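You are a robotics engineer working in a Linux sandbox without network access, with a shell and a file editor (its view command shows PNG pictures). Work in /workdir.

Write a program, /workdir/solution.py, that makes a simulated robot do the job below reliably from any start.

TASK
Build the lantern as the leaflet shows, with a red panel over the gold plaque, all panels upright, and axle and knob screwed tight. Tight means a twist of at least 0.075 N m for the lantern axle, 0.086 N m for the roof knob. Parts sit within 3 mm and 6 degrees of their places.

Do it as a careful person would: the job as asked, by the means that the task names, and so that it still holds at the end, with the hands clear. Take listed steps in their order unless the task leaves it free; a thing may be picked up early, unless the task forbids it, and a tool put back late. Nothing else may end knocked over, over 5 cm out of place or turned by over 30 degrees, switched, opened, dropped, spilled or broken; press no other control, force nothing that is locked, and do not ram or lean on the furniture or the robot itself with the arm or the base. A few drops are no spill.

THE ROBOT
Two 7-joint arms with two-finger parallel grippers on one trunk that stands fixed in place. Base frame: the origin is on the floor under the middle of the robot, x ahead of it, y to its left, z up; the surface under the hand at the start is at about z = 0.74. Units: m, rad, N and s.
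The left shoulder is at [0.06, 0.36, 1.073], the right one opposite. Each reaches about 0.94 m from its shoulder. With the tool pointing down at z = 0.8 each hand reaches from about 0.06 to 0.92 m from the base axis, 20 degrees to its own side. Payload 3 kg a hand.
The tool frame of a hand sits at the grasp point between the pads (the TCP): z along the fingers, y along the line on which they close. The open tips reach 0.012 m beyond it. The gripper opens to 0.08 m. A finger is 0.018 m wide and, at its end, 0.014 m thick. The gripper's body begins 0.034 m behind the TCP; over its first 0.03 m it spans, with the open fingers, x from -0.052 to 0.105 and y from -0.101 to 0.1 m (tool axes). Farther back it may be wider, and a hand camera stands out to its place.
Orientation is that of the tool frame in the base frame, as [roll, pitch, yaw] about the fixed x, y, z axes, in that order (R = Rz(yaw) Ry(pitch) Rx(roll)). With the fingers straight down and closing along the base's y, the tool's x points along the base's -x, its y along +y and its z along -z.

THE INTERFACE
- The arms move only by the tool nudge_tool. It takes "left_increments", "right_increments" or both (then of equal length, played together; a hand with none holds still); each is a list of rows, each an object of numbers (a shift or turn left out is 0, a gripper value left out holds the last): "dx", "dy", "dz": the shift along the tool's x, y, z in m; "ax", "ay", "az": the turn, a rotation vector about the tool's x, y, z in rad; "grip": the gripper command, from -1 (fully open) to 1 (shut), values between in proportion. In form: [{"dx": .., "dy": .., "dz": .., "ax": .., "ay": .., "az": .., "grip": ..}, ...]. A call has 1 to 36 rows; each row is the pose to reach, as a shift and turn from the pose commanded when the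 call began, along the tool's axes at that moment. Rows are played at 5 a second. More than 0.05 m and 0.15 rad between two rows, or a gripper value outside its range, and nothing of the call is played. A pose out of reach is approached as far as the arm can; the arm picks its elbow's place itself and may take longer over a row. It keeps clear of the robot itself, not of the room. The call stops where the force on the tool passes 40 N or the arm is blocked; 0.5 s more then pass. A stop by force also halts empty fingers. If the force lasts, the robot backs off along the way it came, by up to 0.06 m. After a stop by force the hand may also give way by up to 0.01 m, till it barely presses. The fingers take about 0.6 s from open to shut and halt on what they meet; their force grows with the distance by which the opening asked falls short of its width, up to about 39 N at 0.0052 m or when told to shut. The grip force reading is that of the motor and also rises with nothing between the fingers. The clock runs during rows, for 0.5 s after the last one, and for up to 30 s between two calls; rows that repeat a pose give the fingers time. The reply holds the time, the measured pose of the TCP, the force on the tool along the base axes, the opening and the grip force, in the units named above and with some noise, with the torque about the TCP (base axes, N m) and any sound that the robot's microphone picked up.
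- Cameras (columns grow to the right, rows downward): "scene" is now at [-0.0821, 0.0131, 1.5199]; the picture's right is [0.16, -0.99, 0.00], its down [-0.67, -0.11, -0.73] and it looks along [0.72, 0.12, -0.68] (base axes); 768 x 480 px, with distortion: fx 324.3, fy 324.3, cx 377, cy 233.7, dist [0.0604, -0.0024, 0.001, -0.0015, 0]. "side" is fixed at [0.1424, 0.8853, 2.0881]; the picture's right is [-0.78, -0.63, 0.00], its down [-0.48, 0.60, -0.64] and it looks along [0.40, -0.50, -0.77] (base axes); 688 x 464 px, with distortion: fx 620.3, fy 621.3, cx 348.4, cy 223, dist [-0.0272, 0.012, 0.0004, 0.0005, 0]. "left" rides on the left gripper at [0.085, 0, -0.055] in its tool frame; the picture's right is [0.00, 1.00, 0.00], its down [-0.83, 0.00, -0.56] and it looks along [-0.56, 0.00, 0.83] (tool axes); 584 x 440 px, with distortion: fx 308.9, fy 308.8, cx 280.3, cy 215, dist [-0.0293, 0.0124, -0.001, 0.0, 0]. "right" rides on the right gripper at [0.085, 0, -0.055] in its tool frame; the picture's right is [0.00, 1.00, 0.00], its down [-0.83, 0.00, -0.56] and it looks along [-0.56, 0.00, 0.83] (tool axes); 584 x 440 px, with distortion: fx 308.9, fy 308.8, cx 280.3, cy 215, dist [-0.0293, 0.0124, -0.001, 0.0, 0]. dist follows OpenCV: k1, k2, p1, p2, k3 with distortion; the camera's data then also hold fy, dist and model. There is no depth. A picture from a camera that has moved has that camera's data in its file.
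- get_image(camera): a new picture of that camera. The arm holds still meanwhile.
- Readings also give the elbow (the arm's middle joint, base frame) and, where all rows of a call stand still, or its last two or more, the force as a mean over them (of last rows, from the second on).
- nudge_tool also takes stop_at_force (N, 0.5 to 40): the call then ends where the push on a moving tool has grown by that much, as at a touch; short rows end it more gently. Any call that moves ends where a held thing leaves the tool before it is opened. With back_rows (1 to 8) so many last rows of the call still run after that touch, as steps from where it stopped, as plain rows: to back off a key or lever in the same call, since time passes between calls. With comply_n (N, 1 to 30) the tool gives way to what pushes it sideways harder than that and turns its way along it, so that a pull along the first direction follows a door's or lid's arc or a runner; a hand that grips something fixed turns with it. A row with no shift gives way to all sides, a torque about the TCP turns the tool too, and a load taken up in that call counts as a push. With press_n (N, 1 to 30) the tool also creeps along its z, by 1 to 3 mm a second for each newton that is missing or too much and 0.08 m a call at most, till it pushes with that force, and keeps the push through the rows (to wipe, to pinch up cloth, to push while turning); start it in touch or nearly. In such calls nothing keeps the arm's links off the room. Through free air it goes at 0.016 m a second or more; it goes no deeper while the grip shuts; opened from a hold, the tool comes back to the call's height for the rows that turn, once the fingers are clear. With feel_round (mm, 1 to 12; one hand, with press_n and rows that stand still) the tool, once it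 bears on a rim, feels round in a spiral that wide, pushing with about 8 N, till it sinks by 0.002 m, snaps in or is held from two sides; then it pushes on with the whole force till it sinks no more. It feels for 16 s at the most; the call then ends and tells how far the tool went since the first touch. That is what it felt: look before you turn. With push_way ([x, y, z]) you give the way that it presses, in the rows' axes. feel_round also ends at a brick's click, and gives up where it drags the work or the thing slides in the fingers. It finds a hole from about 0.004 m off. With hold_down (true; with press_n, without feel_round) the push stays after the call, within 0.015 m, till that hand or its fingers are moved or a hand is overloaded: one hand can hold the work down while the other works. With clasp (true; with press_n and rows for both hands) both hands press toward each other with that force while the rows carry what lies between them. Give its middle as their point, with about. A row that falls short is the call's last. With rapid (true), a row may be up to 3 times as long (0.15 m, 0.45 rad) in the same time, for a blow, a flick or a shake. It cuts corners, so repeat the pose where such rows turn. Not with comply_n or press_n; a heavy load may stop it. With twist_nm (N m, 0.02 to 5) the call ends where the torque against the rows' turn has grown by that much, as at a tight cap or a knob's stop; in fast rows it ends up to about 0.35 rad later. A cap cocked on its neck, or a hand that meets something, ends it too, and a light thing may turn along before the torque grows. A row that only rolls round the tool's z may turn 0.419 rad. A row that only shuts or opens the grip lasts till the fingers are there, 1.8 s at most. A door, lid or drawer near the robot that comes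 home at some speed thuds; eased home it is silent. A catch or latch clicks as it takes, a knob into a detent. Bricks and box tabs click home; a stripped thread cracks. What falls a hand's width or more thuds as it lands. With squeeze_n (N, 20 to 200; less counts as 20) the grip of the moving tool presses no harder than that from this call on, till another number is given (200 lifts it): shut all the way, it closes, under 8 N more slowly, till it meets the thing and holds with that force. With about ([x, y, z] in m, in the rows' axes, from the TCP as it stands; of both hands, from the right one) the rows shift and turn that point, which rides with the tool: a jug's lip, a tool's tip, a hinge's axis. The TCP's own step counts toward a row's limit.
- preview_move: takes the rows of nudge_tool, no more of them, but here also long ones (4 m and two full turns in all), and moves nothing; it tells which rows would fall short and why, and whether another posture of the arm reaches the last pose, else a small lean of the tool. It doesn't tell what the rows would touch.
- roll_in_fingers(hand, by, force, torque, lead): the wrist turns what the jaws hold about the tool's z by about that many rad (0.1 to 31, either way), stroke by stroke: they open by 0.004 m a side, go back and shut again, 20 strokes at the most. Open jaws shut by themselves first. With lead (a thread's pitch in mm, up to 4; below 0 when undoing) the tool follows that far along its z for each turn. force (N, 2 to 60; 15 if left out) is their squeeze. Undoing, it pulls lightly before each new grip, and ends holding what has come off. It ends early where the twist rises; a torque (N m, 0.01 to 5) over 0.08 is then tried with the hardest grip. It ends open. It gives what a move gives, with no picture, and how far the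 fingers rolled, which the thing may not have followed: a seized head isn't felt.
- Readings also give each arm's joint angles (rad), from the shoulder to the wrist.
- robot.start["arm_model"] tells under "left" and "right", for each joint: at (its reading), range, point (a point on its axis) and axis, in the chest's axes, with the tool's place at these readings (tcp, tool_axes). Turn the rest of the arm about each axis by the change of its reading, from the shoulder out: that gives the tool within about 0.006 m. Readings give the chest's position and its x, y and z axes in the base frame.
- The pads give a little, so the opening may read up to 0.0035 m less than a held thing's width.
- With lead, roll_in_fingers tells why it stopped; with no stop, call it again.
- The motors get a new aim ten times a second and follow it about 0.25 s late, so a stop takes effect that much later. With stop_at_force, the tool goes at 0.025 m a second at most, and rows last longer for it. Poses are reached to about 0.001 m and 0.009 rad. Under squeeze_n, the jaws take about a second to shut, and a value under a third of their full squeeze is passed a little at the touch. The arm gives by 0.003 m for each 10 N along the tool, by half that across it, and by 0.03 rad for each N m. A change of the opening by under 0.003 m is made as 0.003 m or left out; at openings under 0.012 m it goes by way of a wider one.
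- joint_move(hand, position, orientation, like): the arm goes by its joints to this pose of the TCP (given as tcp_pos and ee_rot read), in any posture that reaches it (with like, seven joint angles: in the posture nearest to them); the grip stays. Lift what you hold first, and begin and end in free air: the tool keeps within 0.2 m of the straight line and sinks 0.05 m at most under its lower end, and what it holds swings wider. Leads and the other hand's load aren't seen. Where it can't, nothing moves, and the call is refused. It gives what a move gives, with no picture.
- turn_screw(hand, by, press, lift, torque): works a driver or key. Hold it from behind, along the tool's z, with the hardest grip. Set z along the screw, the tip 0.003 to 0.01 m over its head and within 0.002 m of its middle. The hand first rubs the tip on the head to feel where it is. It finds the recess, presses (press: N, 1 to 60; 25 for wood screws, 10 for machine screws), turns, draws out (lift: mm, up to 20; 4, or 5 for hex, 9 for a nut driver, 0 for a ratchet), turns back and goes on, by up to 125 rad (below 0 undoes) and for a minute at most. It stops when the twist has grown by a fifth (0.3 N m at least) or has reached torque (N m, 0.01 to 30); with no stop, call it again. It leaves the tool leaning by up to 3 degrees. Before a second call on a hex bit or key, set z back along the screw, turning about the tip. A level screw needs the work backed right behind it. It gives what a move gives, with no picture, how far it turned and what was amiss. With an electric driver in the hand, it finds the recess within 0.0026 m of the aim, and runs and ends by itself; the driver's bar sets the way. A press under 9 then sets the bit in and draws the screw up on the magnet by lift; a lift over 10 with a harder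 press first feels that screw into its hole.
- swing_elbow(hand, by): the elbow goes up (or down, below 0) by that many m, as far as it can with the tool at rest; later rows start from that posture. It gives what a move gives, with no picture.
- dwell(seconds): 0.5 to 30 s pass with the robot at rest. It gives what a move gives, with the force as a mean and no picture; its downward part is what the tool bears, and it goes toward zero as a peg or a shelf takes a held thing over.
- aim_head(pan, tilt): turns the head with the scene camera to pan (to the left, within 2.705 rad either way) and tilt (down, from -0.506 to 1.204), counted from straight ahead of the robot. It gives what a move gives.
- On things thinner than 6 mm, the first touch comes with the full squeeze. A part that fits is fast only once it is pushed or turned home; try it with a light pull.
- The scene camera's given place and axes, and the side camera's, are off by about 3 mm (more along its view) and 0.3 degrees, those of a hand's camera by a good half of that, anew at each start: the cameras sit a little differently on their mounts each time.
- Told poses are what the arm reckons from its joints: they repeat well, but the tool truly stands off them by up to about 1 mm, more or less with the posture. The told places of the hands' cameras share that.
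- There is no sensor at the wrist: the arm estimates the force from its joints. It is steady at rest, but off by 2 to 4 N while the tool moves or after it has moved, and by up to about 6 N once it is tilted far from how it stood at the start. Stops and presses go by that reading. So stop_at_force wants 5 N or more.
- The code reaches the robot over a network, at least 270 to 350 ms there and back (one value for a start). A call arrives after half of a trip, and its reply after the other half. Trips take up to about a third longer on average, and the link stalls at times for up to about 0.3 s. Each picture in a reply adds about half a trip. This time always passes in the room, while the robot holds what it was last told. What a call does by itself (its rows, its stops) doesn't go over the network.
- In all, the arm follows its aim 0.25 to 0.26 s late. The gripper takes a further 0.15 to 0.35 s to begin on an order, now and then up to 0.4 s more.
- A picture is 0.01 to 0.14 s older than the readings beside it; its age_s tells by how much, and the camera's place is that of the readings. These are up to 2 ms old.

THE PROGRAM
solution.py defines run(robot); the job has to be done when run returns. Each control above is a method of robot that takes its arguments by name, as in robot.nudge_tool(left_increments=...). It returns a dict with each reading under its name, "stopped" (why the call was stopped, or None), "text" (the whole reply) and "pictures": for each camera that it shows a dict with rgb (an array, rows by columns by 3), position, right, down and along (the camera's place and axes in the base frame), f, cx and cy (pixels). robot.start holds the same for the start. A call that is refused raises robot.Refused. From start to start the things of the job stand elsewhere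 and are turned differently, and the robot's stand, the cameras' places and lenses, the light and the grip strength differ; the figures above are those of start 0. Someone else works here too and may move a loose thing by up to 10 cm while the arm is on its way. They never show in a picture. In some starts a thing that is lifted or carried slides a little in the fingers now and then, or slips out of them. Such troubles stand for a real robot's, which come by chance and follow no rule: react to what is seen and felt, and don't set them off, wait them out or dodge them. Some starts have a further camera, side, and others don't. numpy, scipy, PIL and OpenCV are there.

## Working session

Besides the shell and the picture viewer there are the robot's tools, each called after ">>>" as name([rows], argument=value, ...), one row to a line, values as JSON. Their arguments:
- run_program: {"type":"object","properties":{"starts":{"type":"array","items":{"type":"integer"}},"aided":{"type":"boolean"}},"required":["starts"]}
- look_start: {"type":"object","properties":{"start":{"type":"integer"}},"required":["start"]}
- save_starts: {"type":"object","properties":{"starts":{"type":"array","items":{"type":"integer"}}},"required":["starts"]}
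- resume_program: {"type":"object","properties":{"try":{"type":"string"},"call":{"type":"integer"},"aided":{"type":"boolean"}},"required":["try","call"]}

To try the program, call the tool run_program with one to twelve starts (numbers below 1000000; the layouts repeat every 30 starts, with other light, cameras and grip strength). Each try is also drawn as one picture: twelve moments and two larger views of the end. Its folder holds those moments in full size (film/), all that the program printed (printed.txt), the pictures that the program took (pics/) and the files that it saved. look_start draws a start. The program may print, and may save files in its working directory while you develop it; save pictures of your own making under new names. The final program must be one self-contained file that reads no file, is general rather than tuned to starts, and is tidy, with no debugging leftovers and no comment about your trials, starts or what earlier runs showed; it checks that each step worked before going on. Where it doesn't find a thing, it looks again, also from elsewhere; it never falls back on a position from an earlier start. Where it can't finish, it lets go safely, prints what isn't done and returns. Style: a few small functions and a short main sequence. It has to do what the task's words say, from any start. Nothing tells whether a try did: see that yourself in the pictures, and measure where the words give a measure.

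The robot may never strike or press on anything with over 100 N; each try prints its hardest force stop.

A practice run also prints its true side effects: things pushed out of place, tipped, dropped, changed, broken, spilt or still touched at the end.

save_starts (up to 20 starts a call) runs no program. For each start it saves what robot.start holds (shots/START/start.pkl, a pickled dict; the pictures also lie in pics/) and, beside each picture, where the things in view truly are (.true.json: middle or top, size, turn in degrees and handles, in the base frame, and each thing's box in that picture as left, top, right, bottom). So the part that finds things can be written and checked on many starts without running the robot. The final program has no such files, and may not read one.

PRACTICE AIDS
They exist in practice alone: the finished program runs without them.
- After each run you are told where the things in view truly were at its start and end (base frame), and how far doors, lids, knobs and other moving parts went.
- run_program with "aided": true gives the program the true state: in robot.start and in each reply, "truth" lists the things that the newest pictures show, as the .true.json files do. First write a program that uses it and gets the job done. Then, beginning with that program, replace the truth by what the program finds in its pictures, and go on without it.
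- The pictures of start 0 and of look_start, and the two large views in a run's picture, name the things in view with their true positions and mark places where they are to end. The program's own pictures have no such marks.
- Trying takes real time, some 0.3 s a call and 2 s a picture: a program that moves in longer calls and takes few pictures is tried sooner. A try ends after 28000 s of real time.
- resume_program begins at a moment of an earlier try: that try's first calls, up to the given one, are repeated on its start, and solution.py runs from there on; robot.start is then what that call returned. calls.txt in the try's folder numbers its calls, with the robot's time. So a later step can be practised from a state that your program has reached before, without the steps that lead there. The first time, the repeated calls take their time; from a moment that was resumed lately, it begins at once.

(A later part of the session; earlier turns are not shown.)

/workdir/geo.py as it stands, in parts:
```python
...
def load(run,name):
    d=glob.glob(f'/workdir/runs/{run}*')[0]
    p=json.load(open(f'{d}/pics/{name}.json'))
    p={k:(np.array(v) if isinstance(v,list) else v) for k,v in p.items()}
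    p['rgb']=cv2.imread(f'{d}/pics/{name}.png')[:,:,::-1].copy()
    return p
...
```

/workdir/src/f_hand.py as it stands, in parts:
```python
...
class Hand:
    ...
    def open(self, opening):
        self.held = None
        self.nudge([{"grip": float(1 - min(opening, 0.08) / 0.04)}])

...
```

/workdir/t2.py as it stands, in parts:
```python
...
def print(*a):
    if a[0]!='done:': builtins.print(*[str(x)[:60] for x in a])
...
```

```bash
cd /workdir && cat src/z_dev.py exp1.py build.py dv.py m.py lg.py; ls runs | tail -20
```

```text
# dev logging (written to log.txt, never part of the final build)
import sys, time, pickle, traceback, builtins
np.set_printoptions(precision=4, suppress=True, linewidth=200)
_log = open('log.txt', 'w'); _n = [0, 0.0]; _truth = {}
def L(*a): builtins.print(f'[{_n[0]} {_n[1]:.0f}s]', *a, file=_log, flush=True)
def print(*a):
    L('PRINT', *a)
    if not str(a[0]).startswith('done'): builtins.print(f'[{_n[0]} {_n[1]:.0f}s]', *[str(x)[:110] for x in a])
class Spy:
    def __init__(s, r): s.r = r; s.start = r.start; s.Refused = r.Refused
    def __getattr__(s, k):
        def f(**kw):
            _n[0] += 1
            try: rep = getattr(s.r, k)(**kw)
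            except s.Refused as e: L(k, 'REFUSED', e); raise
            _n[1] = rep.get('time', _n[1])
            for t in rep.get('truth', []) or []: _truth[(t['name'], _n[0], tuple(t['centre']))] = t
            if k == 'get_image': L('pic', kw['camera']); return rep
            h = kw.get('hand') or ('left' if 'left_increments' in kw else 'right')
            rows = kw.get(h + '_increments', [])
            o = {a: b for a, b in kw.items() if 'increments' not in a and a not in ('hand', 'push_way')}
            ex = [l[:110] for l in rep['text'].split('\n') if l and not l.startswith(('left_', 'right_', 'time', 'chest', 'head', 'stopped')) and 'joints allow' not in l and 'stops so far' not in l]
            if k[:4] == 'roll': L(list(rep)[-8:], rep.get('fingers rolled'))
            L(k[:5], h[0], len(rows), o or '', rep[h + '_tcp_pos'], 'F', rep[h + '_ft_force'], 'o', rep[h + '_opening'], rep[h + '_finger_force'], (rep['stopped'] or '')[:120], *ex)
            return rep
        return f
def _wrapfit(name):
    f = globals()[name]
    def g(views, shape, pose, *a, **k):
        r = f(views, shape, pose, *a, **k)
        if name == 'best_fit':
            nm = getattr(shape, '__name__', None) or getattr(getattr(shape, 'func', None), '__name__', '')
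            L('  fit', sys._getframe(1).f_code.co_name, nm, r[0].p, 'd', ((r[0].p - pose.p) * 1e3).round(1), (rotvec(r[0].R @ pose.R.T) * 1e3).round(), f'share {r[1]:.2f}')
        else: L('  knob', r[0].p, r[0].R[:, 2].round(2), f'share {r[1]:.2f}')
        return r
    globals()[name] = g
_wrapfit('best_fit'); _wrapfit('fit_knob')
_search = Map.search
def _s(self, probes, yaws, allowed=1):
    r = _search(self, probes, yaws, allowed); L('  search', [k for k, v in LOOKS.items() if v[0] is probes], r[0].p, f'yaw {r[0].yaw:.2f} score {r[1]:.2f}'); return r
Map.search = _s
_plan = Scene.plan
def _p(self, part, places, *a, **k):
    t = time.time(); h, g, p = _plan(self, part, places, *a, **k); room = Room(self.others(part)); w = part.width + .018
    L('  plan', part.name, h.name, 'twists %.2f %.2f' % (h.twist(part.pose @ g), h.twist(p @ g)), 'stretch %.3f %.3f' % (h.stretch(part.pose @ g), h.stretch(p @ g)), 'cost %.1f %.1f' % (room.cost(h, part.pose @ g, w), room.cost(h, p @ g, w)), 'lean %.2f' % np.arccos(-(part.pose @ g).R[2, 2].clip(-1, 1)), p.p, f'{time.time() - t:.1f}s')
    return h, g, p
Scene.plan = _p
_attempt = attempt; _k = [0]
def _pp(P): return P and (P.p, P.R)
def attempt(scene, step):
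    st = dict(k=_k[0], n=_n[0], things={k: (_pp(t.pose), t.slot, _pp(t.seat)) for k, t in scene.things.items()}, err=[h.camera_error for h in scene.hands], plaque=scene.plaque_known,
              edge=None if scene.bare is None else np.packbits(scene.table_edge > 0), bare=None if scene.bare is None else np.packbits(scene.bare))
    pickle.dump(st, open(f'state_{_n[0]:04d}.pkl', 'wb')); _k[0] += 1
    return _attempt(scene, step)
_run = run; RESUME = None
def run(robot):
    global all_steps, Scene
    if RESUME:
        st = pickle.loads(RESUME); _n[0] = st['n']; _k[0] = st['k']; steps = all_steps()[st['k']:]; all_steps = lambda: steps
        class R2:
            start = dict(robot.start, pictures={h: robot.get_image(camera=h)['pictures'][h] for h in ('left', 'right')})
        sc = Scene(R2); spy = Spy(robot); sc.robot = spy; sc.plaque_known = st['plaque']; _n[0] += 2
        for h, e in zip(sc.hands, st['err']): h.camera_error = e; h.robot = spy
        for k, (p, slot, seat) in st['things'].items(): t = sc.things[k]; t.pose = p and Pose(*p); t.slot = slot; t.seat = seat and Pose(*seat)
        un = lambda b: np.unpackbits(b)[:GRID[..., 0].size].reshape(GRID.shape[:2]) > 0
        top = un(st['edge']); sc.table_edge = distance_to(~top) + .01 * top; sc.bare = un(st['bare']); Scene = lambda r: sc
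    try: _run(Spy(robot))
    except Exception: L(traceback.format_exc()); raise
    finally: builtins.print('end at call', _n[0], 'time', _n[1])
import json, random
def _run(robot):
    scene = Scene(robot); survey(scene); rnd = random.Random(int(abs(robot.start['left_tcp_pos'][0]*1e4+robot.start['pictures']['left']['f']*100)))
    def truths():
        rep = robot.r.get_image(camera='scene'); _n[0] += 1; L('pic', 'scene'); return rep.get('truth', [])
    out = []
    order = ['post', 'red', 'yellow', 'axle', 'post', rnd.choice(['drum', 'lamp'])]
    before = {tuple(t['centre']) for t in robot.start['truth']}
    for kind in order:
        try:
            part = min((p for p in scene.parts(kind) if p.pose and (p.slot or p.name in LOOKS)), key=lambda p: abs(p.pose.p[1]) + p.pose.p[0] * rnd.random())
            z = {'post': .034, 'red': .169, 'yellow': .169, 'axle': .05}.get(kind, .24)
            hand = scene.hands[0 if part.pose.p[1] > 0 else 1]
            goal = at(scene.base.pose.p + .06 * unit(hand.shoulder - scene.base.pose.p), TABLE + z) if rnd.random() < .5 else np.array([.6, 0, TABLE + z + .02])
            hand, grip, place = scene.plan(part, [standing(goal, a) for a in ROUND[::2]])
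            take(scene, part, hand, grip)
            nudge = hand.nudge; frac = rnd.random() ** 1.5
            def dropping(rows, **o):
                k = max(1, int(frac * len(rows))); rows = rows[:k + 4]
                for r in rows[k:]: r['grip'] = float(1 - (part.width + .012) / .04)
                hand.held = None; nudge(rows, **o); raise Trouble('dropped')
            hand.nudge = dropping
            try: scene.carry(hand, hand.carrying(place))
            except Trouble as e: L('DROP', part.name, round(frac, 2), e, hand.pose.p)
            del hand.nudge; hand.held = None; robot.dwell(seconds=2)
            if part.slot: part.pose = part.slot = None
            try: survey(scene)
            except Trouble as e: L('survey', e)
            T = truths(); new = [t for t in T if tuple(t['centre']) not in before and not any(norm(np.array(t['centre']) - b) < .008 for b in before)]
            before |= {tuple(t['centre']) for t in T}; out.append(dict(call=_n[0], part=part.name, truth=T, new=new))
            builtins.print(part.name, round(frac, 2), [(t['name'], t['centre'], t.get('tilt')) for t in new])
            attempt(scene, lambda s: None)
            for t in new[:1]:
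                c = np.array(t['centre']); room = Room(scene.others())
                opts = [(room.cost(h, P, .08), h, P, yaw) for h in scene.hands for yaw in ROUND for P in [Pose(at(c, max(c[2] + .13, .88)) + .03 * heading(yaw), down(yaw, .4))]]
                cost, h, P, yaw = min(opts, key=lambda o: o[0])
                if cost < np.inf:
                    scene.travel(h, P, .08); h.look()
                    cost, h, P, yaw = min([o for o in opts if o[1] is h and 1.2 < abs(wrap(o[3] - yaw)) < 2], key=lambda o: o[0])
                    if cost < np.inf: scene.travel(h, P, .08); h.look()
        except Trouble as e:
            builtins.print(kind, 'trouble', str(e)[:90])
            for h in scene.hands:
                if h.held and h.opening < h.held.width / 2: h.held.pose = h.held.slot = None
                h.held = None; h.open(.08)
            try: survey(scene)
            except Trouble: pass
        json.dump(out, open('drops.json', 'w'))
import glob,sys
s=''.join(open(f).read() for f in sorted(glob.glob('/workdir/src/[a-y]_*.py')))
if 'dev' in sys.argv: s+='\n\n'+open('/workdir/src/z_dev.py').read()
if len(sys.argv)>3: s+=f"RESUME = {open(glob.glob(f'/workdir/runs/{sys.argv[2]}*/state_{int(sys.argv[3]):04d}.pkl')[0],'rb').read()!r}\n"
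open('/workdir/solution.py','w').write(s); compile(s,'s','exec'); print(len(s.split('\n')),'lines')
import pickle,glob,json,re,sys,time
for f in sorted(glob.glob('/workdir/src/[a-y]_*.py')): exec(compile(open(f).read(),f,'exec'))
from geo import load
np.set_printoptions(precision=4,suppress=True,linewidth=160)
def truth(s):
    seen={}
    for f in sorted(glob.glob(f'/workdir/shots/{s%30}/pics/*.true.json')):
        for t in json.load(open(f))['things']: seen[(t['name'],tuple(t['centre']))]=t
    return lambda n:[t for t in seen.values() if n in t['name']]
def draw(v,rgb,samples,sc=2,col=(0,255,0),im=None,g=0.7):
    if im is None: im=cv2.resize((255*(rgb[:,:,::-1]/255.)**g).astype(np.uint8),None,fx=sc,fy=sc,interpolation=cv2.INTER_CUBIC)
    for q,s in zip(v.project(samples[0]),samples[3]):
        if s: cv2.circle(im,(int((q[0]+.5)*sc*16-8),int((q[1]+.5)*sc*16-8)),16,col,-1,cv2.LINE_AA,4)
    return im
import functools
@functools.cache
def cal(run,hand): return camera_error(load(run,'000_'+hand)) if hand in('left','right') else np.zeros(3)
def V(run,name):
    p=load(run,name); v=View(p,cal(run,name.split('_')[1])); v.rgb=p['rgb']; return v
def crop(v,samples,sc=3,pad=15,size=None,g=0.7):
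    im=draw(v,v.rgb,samples,sc,g=g); q=v.project(samples[0]); a=np.clip(q.min(0)-pad,0,None)*sc; b=(q.max(0)+pad)*sc
    im=im[int(a[1]):int(b[1]),int(a[0]):int(b[0])][::-1,::-1]
    if size:
        k=size/max(im.shape[:2]); im=cv2.resize(im,None,fx=k,fy=k,interpolation=cv2.INTER_AREA)[:size,:size]; o=np.zeros((size,size,3),np.uint8); o[:im.shape[0],:im.shape[1]]=im; return o
    return im
def sheet(ims,cols,f='/workdir/tmp/a.png'):
    ims=list(ims)
    while len(ims)%cols: ims.append(ims[0]*0)
    cv2.imwrite(f,np.vstack([np.hstack(ims[i:i+cols]) for i in range(0,len(ims),cols)]))
def samples(shape,pose,v):
    pts=np.concatenate([e[0] for e in shape(pose.inverse()@v.camera.p)]); return pose@pts
def draw(v,rgb,pts,sc=2,col=(0,255,0),im=None,g=0.7):
    if im is None: im=cv2.resize((255*(rgb[:,:,::-1]/255.)**g).astype(np.uint8),None,fx=sc,fy=sc,interpolation=cv2.INTER_CUBIC)
    for q in v.project(pts): cv2.circle(im,(int((q[0]+.5)*sc*16-8),int((q[1]+.5)*sc*16-8)),18,col,-1,cv2.LINE_AA,4)
    return im
def crop(v,pts,sc=3,pad=15,size=None,g=0.7):
    im=draw(v,v.rgb,pts,sc,g=g); q=v.project(pts); a=np.clip(q.min(0)-pad,0,None)*sc; b=(q.max(0)+pad)*sc
    im=im[int(a[1]):int(b[1]),int(a[0]):int(b[0])][::-1,::-1]
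    if size:
        w,h=(size,size) if np.isscalar(size) else size
        k=min(w/im.shape[1],h/im.shape[0]); im=cv2.resize(im,None,fx=k,fy=k,interpolation=cv2.INTER_AREA)[:h,:w]; o=np.zeros((h,w,3),np.uint8); o[:im.shape[0],:im.shape[1]]=im; return o
    return im
def V(run,name):
    p=load(run,name); h=name.split('_')[1]
    has=glob.glob(f'/workdir/runs/{run}*/pics/000_left.png')
    v=View(p,cal(run if has else '010',h)); v.rgb=p['rgb']; v.tool=View(p).camera@MOUNT.inverse(); return v
def tilt(P): return rotvec(P.R)
def gfit(groups,shape,k0,ks,reaches=(5,3,3,2,2,2)):
    """groups: [(views,pose,spread)]; shape(eye,k). joint fit of shape params and poses"""
    k0=np.array(k0,float); ks=np.array(ks,float); n=len(k0); N=n+6*len(groups); x=np.zeros(N)
    def P(i,x):
        _,pose,sp=groups[i]; y=x[n+6*i:n+6*i+6]*np.array(sp); return Pose(pose.p+y[:3],turn(y[3:])@pose.R)
    for reach in reaches:
        J=[];G=[];W=[]
        for i,(views,_,_) in enumerate(groups):
            now=P(i,x)
            for v in views:
                eye=now.inverse()@v.camera.p
                def S(x): return list(map(np.concatenate,zip(*shape(eye,k0+x[:n]*ks))))
                pts,tg,c=S(x); nr,gap,w,seen=find_edges(v,now@pts,tg@now.R.T,c,reach); q=v.project(now@pts)
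                j=np.zeros((len(pts),N))
                for a in list(range(n))+list(range(n+6*i,n+6*i+6)):
                    y=x.copy(); y[a]+=1e-3; p2=S(y)[0] if a<n else pts
                    if p2.shape==pts.shape: j[:,a]=((v.project(P(i,y)@p2)-q)*nr).sum(1)*1e3
                J.append(j);G.append(gap);W.append(w)
        J=np.vstack(J);G=np.concatenate(G);W=np.concatenate(W); st=np.zeros(N)
        for sc in (.6,.4,.25,.2):
            t=W/(1+((G-J@st)/(sc*reach))**2)**2/2; H=(J.T*t)@J+np.eye(N); st=np.linalg.solve(H,(J.T*t)@G-x)
        x=x+st
    print('k',k0+x[:n]*ks,'sd mm',np.sqrt(np.diag(np.linalg.inv(H)))[:n]*ks*1e3,'share',round(W[abs(G)<1.2].sum()/len(W),2))
    return k0+x[:n]*ks,[P(i,x) for i in range(len(groups))]
MOUNT = Pose((0.085, 0, -0.0555), turn((-0.4675, -0.4675, 1.5202)))
def camera_error(picture):
    view = View(picture); tool = view.camera @ MOUNT.inverse()
    found, _ = best_fit([view], pads_shape, tool, [0.003] * 3 + [0] * 3, tool)
    return (tool.p - found.p) @ view.camera.R
def picname(run,call):
    run=glob.glob(f'/workdir/runs/{run}*')[0]
    calls=[int(re.match(r'\[(\d+)',l).group(1)) for l in open(f'{run}/log.txt') if ' pic ' in l]
    fs=sorted((f.split('/')[-1][:-4] for f in glob.glob(f'{run}/pics/*.png') if '/000_' not in f),key=lambda f:int(f.split('_')[0]))
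    return fs[len(fs)-len(calls)+calls.index(call)]
def VC(run,call): return V(run,picname(run,call))
def state(run,call):
    f=[f for f in sorted(glob.glob(f'/workdir/runs/{run}*/state_*.pkl')) if int(f[-8:-4])<=call][-1]; st=pickle.load(open(f,'rb')); th=all_things()
    for k,(p,slot,seat) in st['things'].items(): t=th[k]; t.pose=p and Pose(*p); t.slot=slot; t.seat=seat and Pose(*seat)
    return th
# m.py cols scale RUN:name[:x0,y0,x1,y1] ... (hand pictures are turned by 180 degrees; the crop is in the turned picture)
from dv import *
cols,W=int(sys.argv[1]),int(sys.argv[2]); H=W*3//4; ims=[]; run=None
for a in sys.argv[3:]:
    p=a.split(':')
    if p[0]: run=glob.glob(f'/workdir/runs/{p[0]}*')[0]
    if p[1][0]=='c': p[1]=picname(run.split('/')[-1],int(p[1][1:]))
    f=sorted(glob.glob(f'{run}/pics/{p[1]}*.png')+glob.glob(f'{run}/{p[1]}*.png')+glob.glob(f'{run}/{p[1]}*.jpg'))[0]; im=cv2.imread(f)
    if '/pics/' in f and('left' in f or 'right' in f): im=im[::-1,::-1]
    if len(p)>2: x0,y0,x1,y1=map(int,p[2].split(',')); im=im[y0:y1,x0:x1]
    k=min(W/im.shape[1],H/im.shape[0]); im=cv2.resize((255*(im/255.)**.8).astype(np.uint8),None,fx=k,fy=k,interpolation=cv2.INTER_CUBIC if k>1 else cv2.INTER_AREA)[:H,:W]
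    o=np.zeros((H,W,3),np.uint8); o[:im.shape[0],:im.shape[1]]=im; cv2.putText(o,f.split('/')[-1][:-4],(5,18),0,0.55,(0,0,255),2); ims.append(o)
while len(ims)%cols: ims.append(ims[0]*0)
cv2.imwrite('/workdir/tmp/a.png',np.vstack([np.hstack(ims[i:i+cols]) for i in range(0,len(ims),cols)]))
import sys,glob,re
# lg.py RUN first last [regex]
f=glob.glob(f'/workdir/runs/{sys.argv[1]}*/log.txt')[0]; a,b=int(sys.argv[2]),int(sys.argv[3]); n=0
for l in open(f):
    m=re.match(r'\[(\d+) ',l); n=int(m.group(1)) if m else n
    if a<=n<=b and (len(sys.argv)<5 or re.search(sys.argv[4],l)) and ' pic ' not in l:
        l=re.sub(r'stopped in row (\d+) \(\w+ hand\): the force on the tool changed by as much.*',r'TOUCH\1',l.rstrip())
        l=re.sub(r' +',' ',l).replace('[ ','[').replace(' ]',']').replace("'",'').replace('stop_at_force','sf').replace('_shape','').replace('fit_standing','st').replace(', ',' ')
        l=re.sub(r'(?<![\d.])0\.(?=\d)','.',l); l=re.sub(r'(?<=\d)\.(?!\d)','',l).replace('-0 ','0 ').replace('-0]','0]')
        print(l[:210])
019_start4
020_start4
021_start22
022_start4
023_start36
023_start42
023_start48
023_start49
024_start37
024_start43
024_start51
024_start55
025_start60
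025_start61
025_start62
025_start63
025_start65
025_start66
025_start68
025_start69
```

```bash
cd /workdir && python build.py && python - <<'E'
import json,glob
for d in sorted(glob.glob('runs/025_start*')):
    try: dr=json.load(open(d+'/drops.json'))
    except Exception as e:
        fs=glob.glob(d+'/**/drops.json',recursive=True)
        if not fs: print(d,'none'); continue
        dr=json.load(open(fs[0]))
    print(d)
    for x in dr:
        print('  ',x['call'],x['part'],json.dumps(x.get('new'))[:400])
E
```

```text
1261 lines
runs/025_start60
   19 post 4 [{"name": "grooved post", "centre": [0.79, 0.285, 0.809], "size": [0.024, 0.024, 0.139], "yaw": -16.0, "tilt": 0, "foot_top_z": [0.74, 0.879]}]
   53 yellow panel 1 [{"name": "yellow silk panel", "centre": [0.693, -0.252, 0.809], "size": [0.075, 0.005, 0.123], "yaw": -101.0, "tilt": 6, "foot_top_z": [0.748, 0.871]}]
   72 axle [{"name": "grooved post", "centre": [0.658, 0.483, 0.817], "size": [0.024, 0.024, 0.139], "yaw": 2.0, "tilt": 0, "foot_top_z": [0.748, 0.887]}, {"name": "grooved post", "centre": [0.661, 0.408, 0.817], "size": [0.024, 0.024, 0.139], "yaw": 2.0, "tilt": 0, "foot_top_z": [0.748, 0.887]}, {"name": "grooved post", "centre": [0.663, 0.334, 0.817], "size": [0.024, 0.024, 0.139], "yaw": 2.0, "tilt": 0, "
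   90 post 1 [{"name": "grooved post", "centre": [0.646, 0.408, 0.819], "size": [0.024, 0.024, 0.139], "yaw": 2.0, "tilt": 14, "foot_top_z": [0.749, 0.889]}]
   109 lamp [{"name": "ring lamp", "centre": [0.744, 0.17, 0.75], "size": [0.054, 0.051, 0.02], "yaw": -137.0, "tilt": 0, "foot_top_z": [0.74, 0.76]}, {"name": "grooved post", "centre": [0.665, 0.461, 0.817], "size": [0.024, 0.024, 0.139], "yaw": 14.0, "tilt": 0, "foot_top_z": [0.748, 0.887]}, {"name": "grooved post", "centre": [0.668, 0.386, 0.819], "size": [0.024, 0.024, 0.139], "yaw": 14.0, "tilt": 14, "fo
runs/025_start61
   19 post 3 [{"name": "grooved post", "centre": [0.615, -0.066, 0.776], "size": [0.024, 0.024, 0.139], "yaw": -36.0, "tilt": 90, "foot_top_z": [0.759, 0.792]}]
   37 red panel 0 []
   52 yellow panel 0 [{"name": "yellow silk panel", "centre": [0.559, -0.444, 0.742], "size": [0.075, 0.005, 0.123], "yaw": -70.0, "tilt": 90, "foot_top_z": [0.74, 0.745]}]
   71 axle [{"name": "grooved post", "centre": [0.541, 0.296, 0.817], "size": [0.024, 0.024, 0.139], "yaw": 5.0, "tilt": 0, "foot_top_z": [0.748, 0.887]}, {"name": "grooved post", "centre": [0.547, 0.221, 0.817], "size": [0.024, 0.024, 0.139], "yaw": 5.0, "tilt": 0, "foot_top_z": [0.748, 0.887]}, {"name": "grooved post", "centre": [0.554, 0.146, 0.817], "size": [0.024, 0.024, 0.139], "yaw": 5.0, "tilt": 0, "
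   89 post 0 []
   103 drum [{"name": "carp drum", "centre": [0.511, -0.054, 0.767], "size": [0.057, 0.054, 0.07], "yaw": -119.0, "tilt": 90, "foot_top_z": [0.74, 0.794]}]
runs/025_start62
   19 post 4 [{"name": "grooved post", "centre": [0.662, 0.081, 0.809], "size": [0.024, 0.024, 0.139], "yaw": -44.0, "tilt": 0, "foot_top_z": [0.74, 0.879]}]
   38 red panel 0 []
   53 yellow panel 2 [{"name": "yellow silk panel", "centre": [0.701, -0.421, 0.809], "size": [0.075, 0.005, 0.123], "yaw": -86.0, "tilt": 6, "foot_top_z": [0.748, 0.871]}]
   72 axle []
   86 post 0 [{"name": "grooved post", "centre": [0.542, 0.091, 0.767], "size": [0.024, 0.024, 0.139], "yaw": 6.0, "tilt": 104, "foot_top_z": [0.734, 0.801]}]
   105 drum []
runs/025_start63
   19 post 0 [{"name": "grooved post", "centre": [0.665, 0.336, 0.752], "size": [0.024, 0.024, 0.139], "yaw": 173.0, "tilt": 90, "foot_top_z": [0.735, 0.769]}]
   38 red panel 0 [{"name": "red silk panel", "centre": [0.595, -0.144, 0.778], "size": [0.075, 0.005, 0.123], "yaw": -40.0, "tilt": 90, "foot_top_z": [0.74, 0.815]}]
   57 yellow panel 1 [{"name": "yellow silk panel", "centre": [0.615, -0.314, 0.778], "size": [0.075, 0.005, 0.123], "yaw": 160.0, "tilt": 90, "foot_top_z": [0.74, 0.815]}]
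   76 axle []
   90 post 4 [{"name": "grooved post", "centre": [0.694, 0.332, 0.752], "size": [0.024, 0.024, 0.139], "yaw": -166.0, "tilt": 90, "foot_top_z": [0.738, 0.765]}, {"name": "grooved post", "centre": [0.566, 0.141, 0.752], "size": [0.024, 0.024, 0.139], "yaw": 75.0, "tilt": 90, "foot_top_z": [0.74, 0.765]}]
runs/025_start65
   19 post 3 []
   33 red panel 0 [{"name": "carp drum", "centre": [0.583, 0.079, 0.775], "size": [0.057, 0.054, 0.07], "yaw": 157.0, "tilt": 0, "foot_top_z": [0.74, 0.81]}, {"name": "red silk panel", "centre": [0.649, 0.021, 0.769], "size": [0.075, 0.005, 0.123], "yaw": -91.0, "tilt": 76, "foot_top_z": [0.739, 0.799]}]
   52 yellow panel 0 [{"name": "yellow silk panel", "centre": [0.545, 0.164, 0.742], "size": [0.075, 0.005, 0.123], "yaw": 10.0, "tilt": 90, "foot_top_z": [0.74, 0.745]}]
   70 axle []
   84 post 4 [{"name": "grooved post", "centre": [0.747, 0.29, 0.752], "size": [0.024, 0.024, 0.139], "yaw": -34.0, "tilt": 90, "foot_top_z": [0.738, 0.765]}]
   102 drum [{"name": "carp drum", "centre": [0.533, 0.098, 0.772], "size": [0.057, 0.054, 0.07], "yaw": -166.0, "tilt": 83, "foot_top_z": [0.733, 0.81]}, {"name": "red silk panel", "centre": [0.641, 0.028, 0.763], "size": [0.075, 0.005, 0.123], "yaw": -101.0, "tilt": 77, "foot_top_z": [0.739, 0.787]}]
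runs/025_start66
   19 post 0 [{"name": "grooved post", "centre": [0.579, 0.354, 0.817], "size": [0.024, 0.024, 0.139], "yaw": 13.0, "tilt": 0, "foot_top_z": [0.748, 0.887]}, {"name": "grooved post", "centre": [0.596, 0.281, 0.817], "size": [0.024, 0.024, 0.139], "yaw": 13.0, "tilt": 0, "foot_top_z": [0.748, 0.887]}, {"name": "grooved post", "centre": [0.713, 0.016, 0.752], "size": [0.024, 0.024, 0.139], "yaw": 16.0, "tilt": 9
   38 red panel 0 [{"name": "red silk panel", "centre": [0.201, -0.338, 0.038], "size": [0.075, 0.005, 0.123], "yaw": -85.0, "tilt": 90, "foot_top_z": [0.0, 0.075]}]
runs/025_start68
   19 post 3 [{"name": "grooved post", "centre": [0.583, 0.02, 0.752], "size": [0.024, 0.024, 0.139], "yaw": 21.0, "tilt": 90, "foot_top_z": [0.736, 0.769]}]
   39 red panel 0 [{"name": "red silk panel", "centre": [0.687, -0.03, 0.754], "size": [0.075, 0.005, 0.123], "yaw": 75.0, "tilt": 90, "foot_top_z": [0.74, 0.769]}]
   59 yellow panel 1 [{"name": "yellow silk panel", "centre": [0.831, -0.441, 0.742], "size": [0.075, 0.005, 0.123], "yaw": -147.0, "tilt": 90, "foot_top_z": [0.74, 0.745]}]
   75 axle []
   89 post 1 [{"name": "grooved post", "centre": [0.66, -0.008, 0.766], "size": [0.024, 0.024, 0.139], "yaw": -24.0, "tilt": 75, "foot_top_z": [0.734, 0.798]}, {"name": "red silk panel", "centre": [0.689, -0.02, 0.753], "size": [0.075, 0.005, 0.123], "yaw": 78.0, "tilt": 90, "foot_top_z": [0.74, 0.765]}]
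   107 drum [{"name": "carp drum", "centre": [0.728, -0.203, 0.767], "size": [0.057, 0.054, 0.07], "yaw": 138.0, "tilt": 90, "foot_top_z": [0.728, 0.806]}, {"name": "grooved post", "centre": [0.676, 0.016, 0.757], "size": [0.024, 0.024, 0.139], "yaw": -155.0, "tilt": 90, "foot_top_z": [0.741, 0.773]}, {"name": "red silk panel", "centre": [0.69, -0.014, 0.742], "size": [0.075, 0.005, 0.123], "yaw": 78.0, "tilt
runs/025_start69
   19 post 3 [{"name": "grooved post", "centre": [0.617, 0.003, 0.76], "size": [0.024, 0.024, 0.139], "yaw": 25.0, "tilt": 97, "foot_top_z": [0.736, 0.784]}]
   39 red panel 1 [{"name": "red silk panel", "centre": [0.634, -0.321, 0.809], "size": [0.075, 0.005, 0.123], "yaw": -83.0, "tilt": 6, "foot_top_z": [0.748, 0.871]}, {"name": "red silk panel", "centre": [0.682, -0.247, 0.76], "size": [0.075, 0.005, 0.123], "yaw": -177.0, "tilt": 73, "foot_top_z": [0.739, 0.781]}]
   64 yellow panel 2 [{"name": "yellow silk panel", "centre": [0.761, -0.416, 0.809], "size": [0.075, 0.005, 0.123], "yaw": -83.0, "tilt": 6, "foot_top_z": [0.748, 0.871]}]
   87 axle [{"name": "grooved post", "centre": [0.507, 0.285, 0.817], "size": [0.024, 0.024, 0.139], "yaw": 6.0, "tilt": 0, "foot_top_z": [0.748, 0.887]}, {"name": "grooved post", "centre": [0.515, 0.211, 0.817], "size": [0.024, 0.024, 0.139], "yaw": 6.0, "tilt": 0, "foot_top_z": [0.748, 0.887]}, {"name": "grooved post", "centre": [0.522, 0.136, 0.817], "size": [0.024, 0.024, 0.139], "yaw": 6.0, "tilt": 0, "
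   110 post 0 [{"name": "grooved post", "centre": [0.506, 0.238, 0.817], "size": [0.024, 0.024, 0.139], "yaw": 13.0, "tilt": 0, "foot_top_z": [0.748, 0.887]}, {"name": "grooved post", "centre": [0.523, 0.165, 0.817], "size": [0.024, 0.024, 0.139], "yaw": 13.0, "tilt": 0, "foot_top_z": [0.748, 0.887]}, {"name": "grooved post", "centre": [0.57, 0.128, 0.774], "size": [0.024, 0.024, 0.139], "yaw": 10.0, "tilt": 90
   134 lamp []
```

```bash
cd /workdir && python lg.py 025_start66 0 20 'nudge|plan|DROP|block' ; echo; python lg.py 025_start60 50 73 'nudge|plan|DROP|block|search.*block'; echo;  python lg.py 025_start61 52 72 'nudge|plan|DROP|block'
```

```text
[1 2s] nudge l 8 [.6603 .2803 1.1189] F [-1.3 1.4 -2.8] o .08 .0
[2 5s] nudge r 6 [.6597 -.2 1.12] F [-.1 1.1 -2.0] o .08 .2
[5 5s] search [block] [.632 .27 .74] yaw .17 score .82
[5 5s] fit st block [.6317 .2716 .7395] d [-.3 1.6 -.5] [0 0 12] share .60
[5 5s] plan post 0 right twists -1.15 -.41 stretch .712 .702 cost 6.4 1.4 lean .00 [.7848 -.0487 .774] .0s
[6 12s] nudge l 10 [.4203 .5008 1.1193] F [-.3 1.0 -1.4] o .08 .1
[7 16s] nudge r 14 [.6065 .2237 .9318] F [-.8 .1 -1.5] o .042 .1
[9 20s] nudge r 2 {sf: 10} [.6056 .224 .8753] F [-1.2 1.6 -1.1] o .042 .2
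[11 22s] nudge r 1 {squeeze_n: 200} [.6056 .2241 .8756] F [-1.2 1.6 -1.1] o .0236 42.8
[12 27s] nudge r 20 [.699 .1098 .9673] F [.0 1.7 -1.2] o .0356 .1 heard: thud
[12 27s] DROP post 0 .5 dropped [.699 .1098 .9673]
[14 33s] nudge r 10 [.6618 -.1999 1.121] F [-.5 1.9 -3.0] o .08 .0
[15 36s] nudge l 10 [.6604 .2799 1.1192] F [.8 .5 -2.5] o .08 .2
[18 36s] search [block] [.636 .254 .74] yaw .27 score .79
[18 36s] fit st block [.6368 .2557 .7398] d [.8 1.7 -.2] [0 0 -52] share .63
[18 36s] fit st block [.6357 .2556 .74] d [4 -16 0] [0 0 23] share .64
[20 45s] nudge r 12 [.4208 -.5012 1.12] F [1.5 .1 -1.3] o .08 .1

[52 112s] search [block] [.692 .398 .74] yaw -.00 score .75
[52 112s] fit st block [.6939 .3984 .7398] d [1.9 .4 -.2] [0 0 1] share .82
[52 112s] fit st block [.694 .3984 .7398] d [.4 0 -.2] [0 0 1] share .82
[54 120s] nudge l 10 [.4202 .4998 1.1218] F [.2 -.8 -.4] o .08 .1
[55 122s] nudge r 8 [.7218 -.2435 .9383] F [1.0 1.7 -.4] o .08 .0
[57 126s] nudge r 12 [.708 -.2779 .9388] F [1.9 -.2 -.5] o .08 .1
[58 126s] plan axle left twists .11 .06 stretch .531 .572 cost .1 .0 lean .00 [.6 0 .81] .0s
[59 131s] nudge r 14 [.4211 -.502 1.1185] F [1.4 1.5 .2] o .08 .1
[60 134s] nudge l 10 [.6722 .2915 .9921] F [1.4 -.8 .1] o .0251 .1
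[62 138s] nudge l 3 {sf: 10} [.6743 .2896 .928] F [.0 .5 -.9] o .0251 .0
[64 141s] nudge l 1 {squeeze_n: 200} [.6743 .2897 .9282] F [.0 .5 -1.0] o .0075 43.1
[65 143s] nudge l 5 [.6831 .2429 .9462] F [.3 .6 -1.4] o .0196 .0
[65 143s] DROP axle .04 dropped [.6831 .2429 .9462]
[67 149s] nudge l 6 [.66 .281 1.1207] F [.1 .3 -.1] o .08 .1
[68 152s] nudge r 12 [.6595 -.1996 1.1174] F [1.7 .2 -.4] o .08 .0
[71 152s] search [block] [.696 .382 .74] yaw .00 score .72
[71 152s] fit st block [.6935 .3779 .7395] d [-2.5 -4.1 -.5] [0 0 38] share .78
[71 152s] fit st block [.6928 .3981 .7399] d [-1.2 -.3 -.1] [0 0 36] share .45
[73 161s] nudge r 12 [.4207 -.5003 1.1199] F [2.0 1.9 -.2] o .08 .0

[53 113s] nudge l 10 [.4204 .5003 1.1195] F [-.4 .0 -.1] o .0798 .0
[54 116s] nudge r 10 [.5888 -.4528 .8795] F [.5 -.9 -.3] o .0798 .0
[56 120s] nudge r 13 [.5747 -.4174 .8809] F [-1.2 -.3 .9] o .0798 .0
[57 120s] plan axle left twists .01 .06 stretch .485 .572 cost .1 .0 lean .00 [.6 0 .81] .0s
[58 124s] nudge r 15 [.4195 -.4993 1.1201] F [-.3 -.7 -1.0] o .0798 .1
[59 128s] nudge l 12 [.5756 .1209 .9924] F [-.7 .6 -1.0] o .0254 .0
[61 132s] nudge l 3 {sf: 10} [.5792 .1242 .9283] F [-.8 -1.1 .0] o .0254 .2
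[63 135s] nudge l 1 {squeeze_n: 200} [.5793 .1242 .9289] F [-.9 -.6 .6] o .0077 38.8
[64 138s] nudge l 10 [.5948 .0338 .9688] F [-1.4 2.6 -1.1] o .0197 .1
[64 138s] DROP axle .46 dropped [.5948 .0338 .9688]
[66 144s] nudge l 10 [.6595 .28 1.1195] F [.1 2.0 -3.9] o .08 .2
[67 147s] nudge r 12 [.6594 -.1999 1.1183] F [-.2 -1.8 1.2] o .0798 .0
[70 147s] search [block] [.584 .19 .74] yaw .11 score .74
[70 147s] fit st block [.5825 .1901 .7395] d [-1.5 .1 -.5] [1 0 -9] share .73
[70 147s] fit st block [.5787 .2308 .74] d [-9.3 -.8 0] [0 0 -15] share .31
[72 156s] nudge r 12 [.4212 -.5004 1.1201] F [-1.5 -1.1 -.3] o .0798 .1
```

```bash
cd /workdir && for r in 60 61 62 63 65 66 68 69; do echo -n "$r: "; grep -E ' pic |DROP' runs/025_start$r/log.txt | sed -E 's/\[([0-9]+) [0-9]+s\] pic (.).*/\1\2/; s/\[([0-9]+) [0-9]+s\] DROP ([a-z]+).*/|\2/' | tr '\n' ' '; echo; done; python m.py 4 480 025_start61:c16 :c17 :c67 :c68 025_start63:c16 :c35 :c54 :c73 025_start68:c16 :c36 :c72 :c86
```

```text
60: 3l 4r 5s 8l 10l |post 16l 17r 18s 19s 22l 29l 30r 31s 36l 37r 38s 41r 43r |yellow 50l 51r 52s 53s 56r 58r 61l 63l |axle 69l 70r 71s 72s 75l 77l 79l 81l |post 87l 88r 89s 90s 93l 95l 98l 100l |lamp 106l 107r 108s 109s 112l 114l 
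61: 3l 4r 5s 8l 10l |post 16l 17r 18s 19s 22r 24r 26r 28r |red 34l 35r 36s 37s 40r 42r |yellow 49l 50r 51s 52s 55r 57r 60l 62l |axle 68l 69r 70s 71s 74l 76l 78l 80l |post 86l 87r 88s 89s 92r 94r |drum 100l 101r 102s 103s 106r 108r 
62: 3l 4r 5s 8l 10l |post 16l 17r 18s 19s 22l 24l 27r 29r |red 35l 36r 37s 38s 41r 43r |yellow 50l 51r 52s 53s 56r 58r 61l 63l |axle 69l 70r 71s 72s 75l 77l |post 83l 84r 85s 86s 89l 91l 94r 96r |drum 102l 103r 104s 105s 
63: 3l 4r 5s 8l 10l |post 16l 17r 18s 19s 22l 24l 27r 29r |red 35l 36r 37s 38s 41r 43r 45r 47r |yellow 54l 55r 56s 57s 60r 62r 65l 67l |axle 73l 74r 75s 76s 79l 81l |post 87l 88r 89s 90s 93l 95l 97l 103l 104r 105s 
65: 3l 4r 5s 8l 10l |post 16l 17r 18s 19s 22r 24r |red 30l 31r 32s 33s 36l 38l 40l 42l |yellow 49l 50r 51s 52s 55l 57l 59l 61l |axle 67l 68r 69s 70s 73l 75l |post 81l 82r 83s 84s 87l 89l 91l 93l |drum 99l 100r 101s 102s 105l 107l 
66: 3l 4r 5s 8r 10r |post 16l 17r 18s 19s 22l 24l 27r 29r |red 35l 36r 37s 38s 41r 
68: 3l 4r 5s 8l 10l |post 16l 17r 18s 19s 22l 24l 27r 29r |red 36l 37r 38s 39s 42r 45r 48r 50r |yellow 56l 57r 58s 59s 62r 64r 66r |axle 72l 73r 74s 75s 78l 80l |post 86l 87r 88s 89s 92r 94r 96r 98r |drum 104l 105r 106s 107s 110r 112r 
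69: 3l 4r 5s 8l 10l |post 16l 17r 18s 19s 22l 24l 27r 29r |red 36l 37r 38s 39s 42r 44r 46r 48r |yellow 56l 57r 58s 61l 62r 63s 64s 67r 69r 71r 73r |axle 79l 80r 81s 84l 85r 86s 87s 90l 92l 94l 96l |post 102l 103r 104s 107l 108r 109s 110s 113l 115l 118r 120r |lamp 126l 127r 128s 131l 132r 133s 134s Traceback (most recent call last):
  File "/workdir/m.py", line 7, in <module>
    if p[1][0]=='c': p[1]=picname(run.split('/')[-1],int(p[1][1:]))
                          ~~~~~~~^^^^^^^^^^^^^^^^^^^^^^^^^^^^^^^^^^
  File "/workdir/dv.py", line 81, in picname
    return fs[len(fs)-len(calls)+calls.index(call)]
                                 ~~~~~~~~~~~^^^^^^
ValueError: 67 is not in list
```

```bash
cd /workdir && python m.py 4 480 025_start61:c16 :c17 :c68 :c69 025_start63:c16 :c36 :c73 :c87 025_start68:c17 :c37 :c72 :c87
```

```text
(no output)
```

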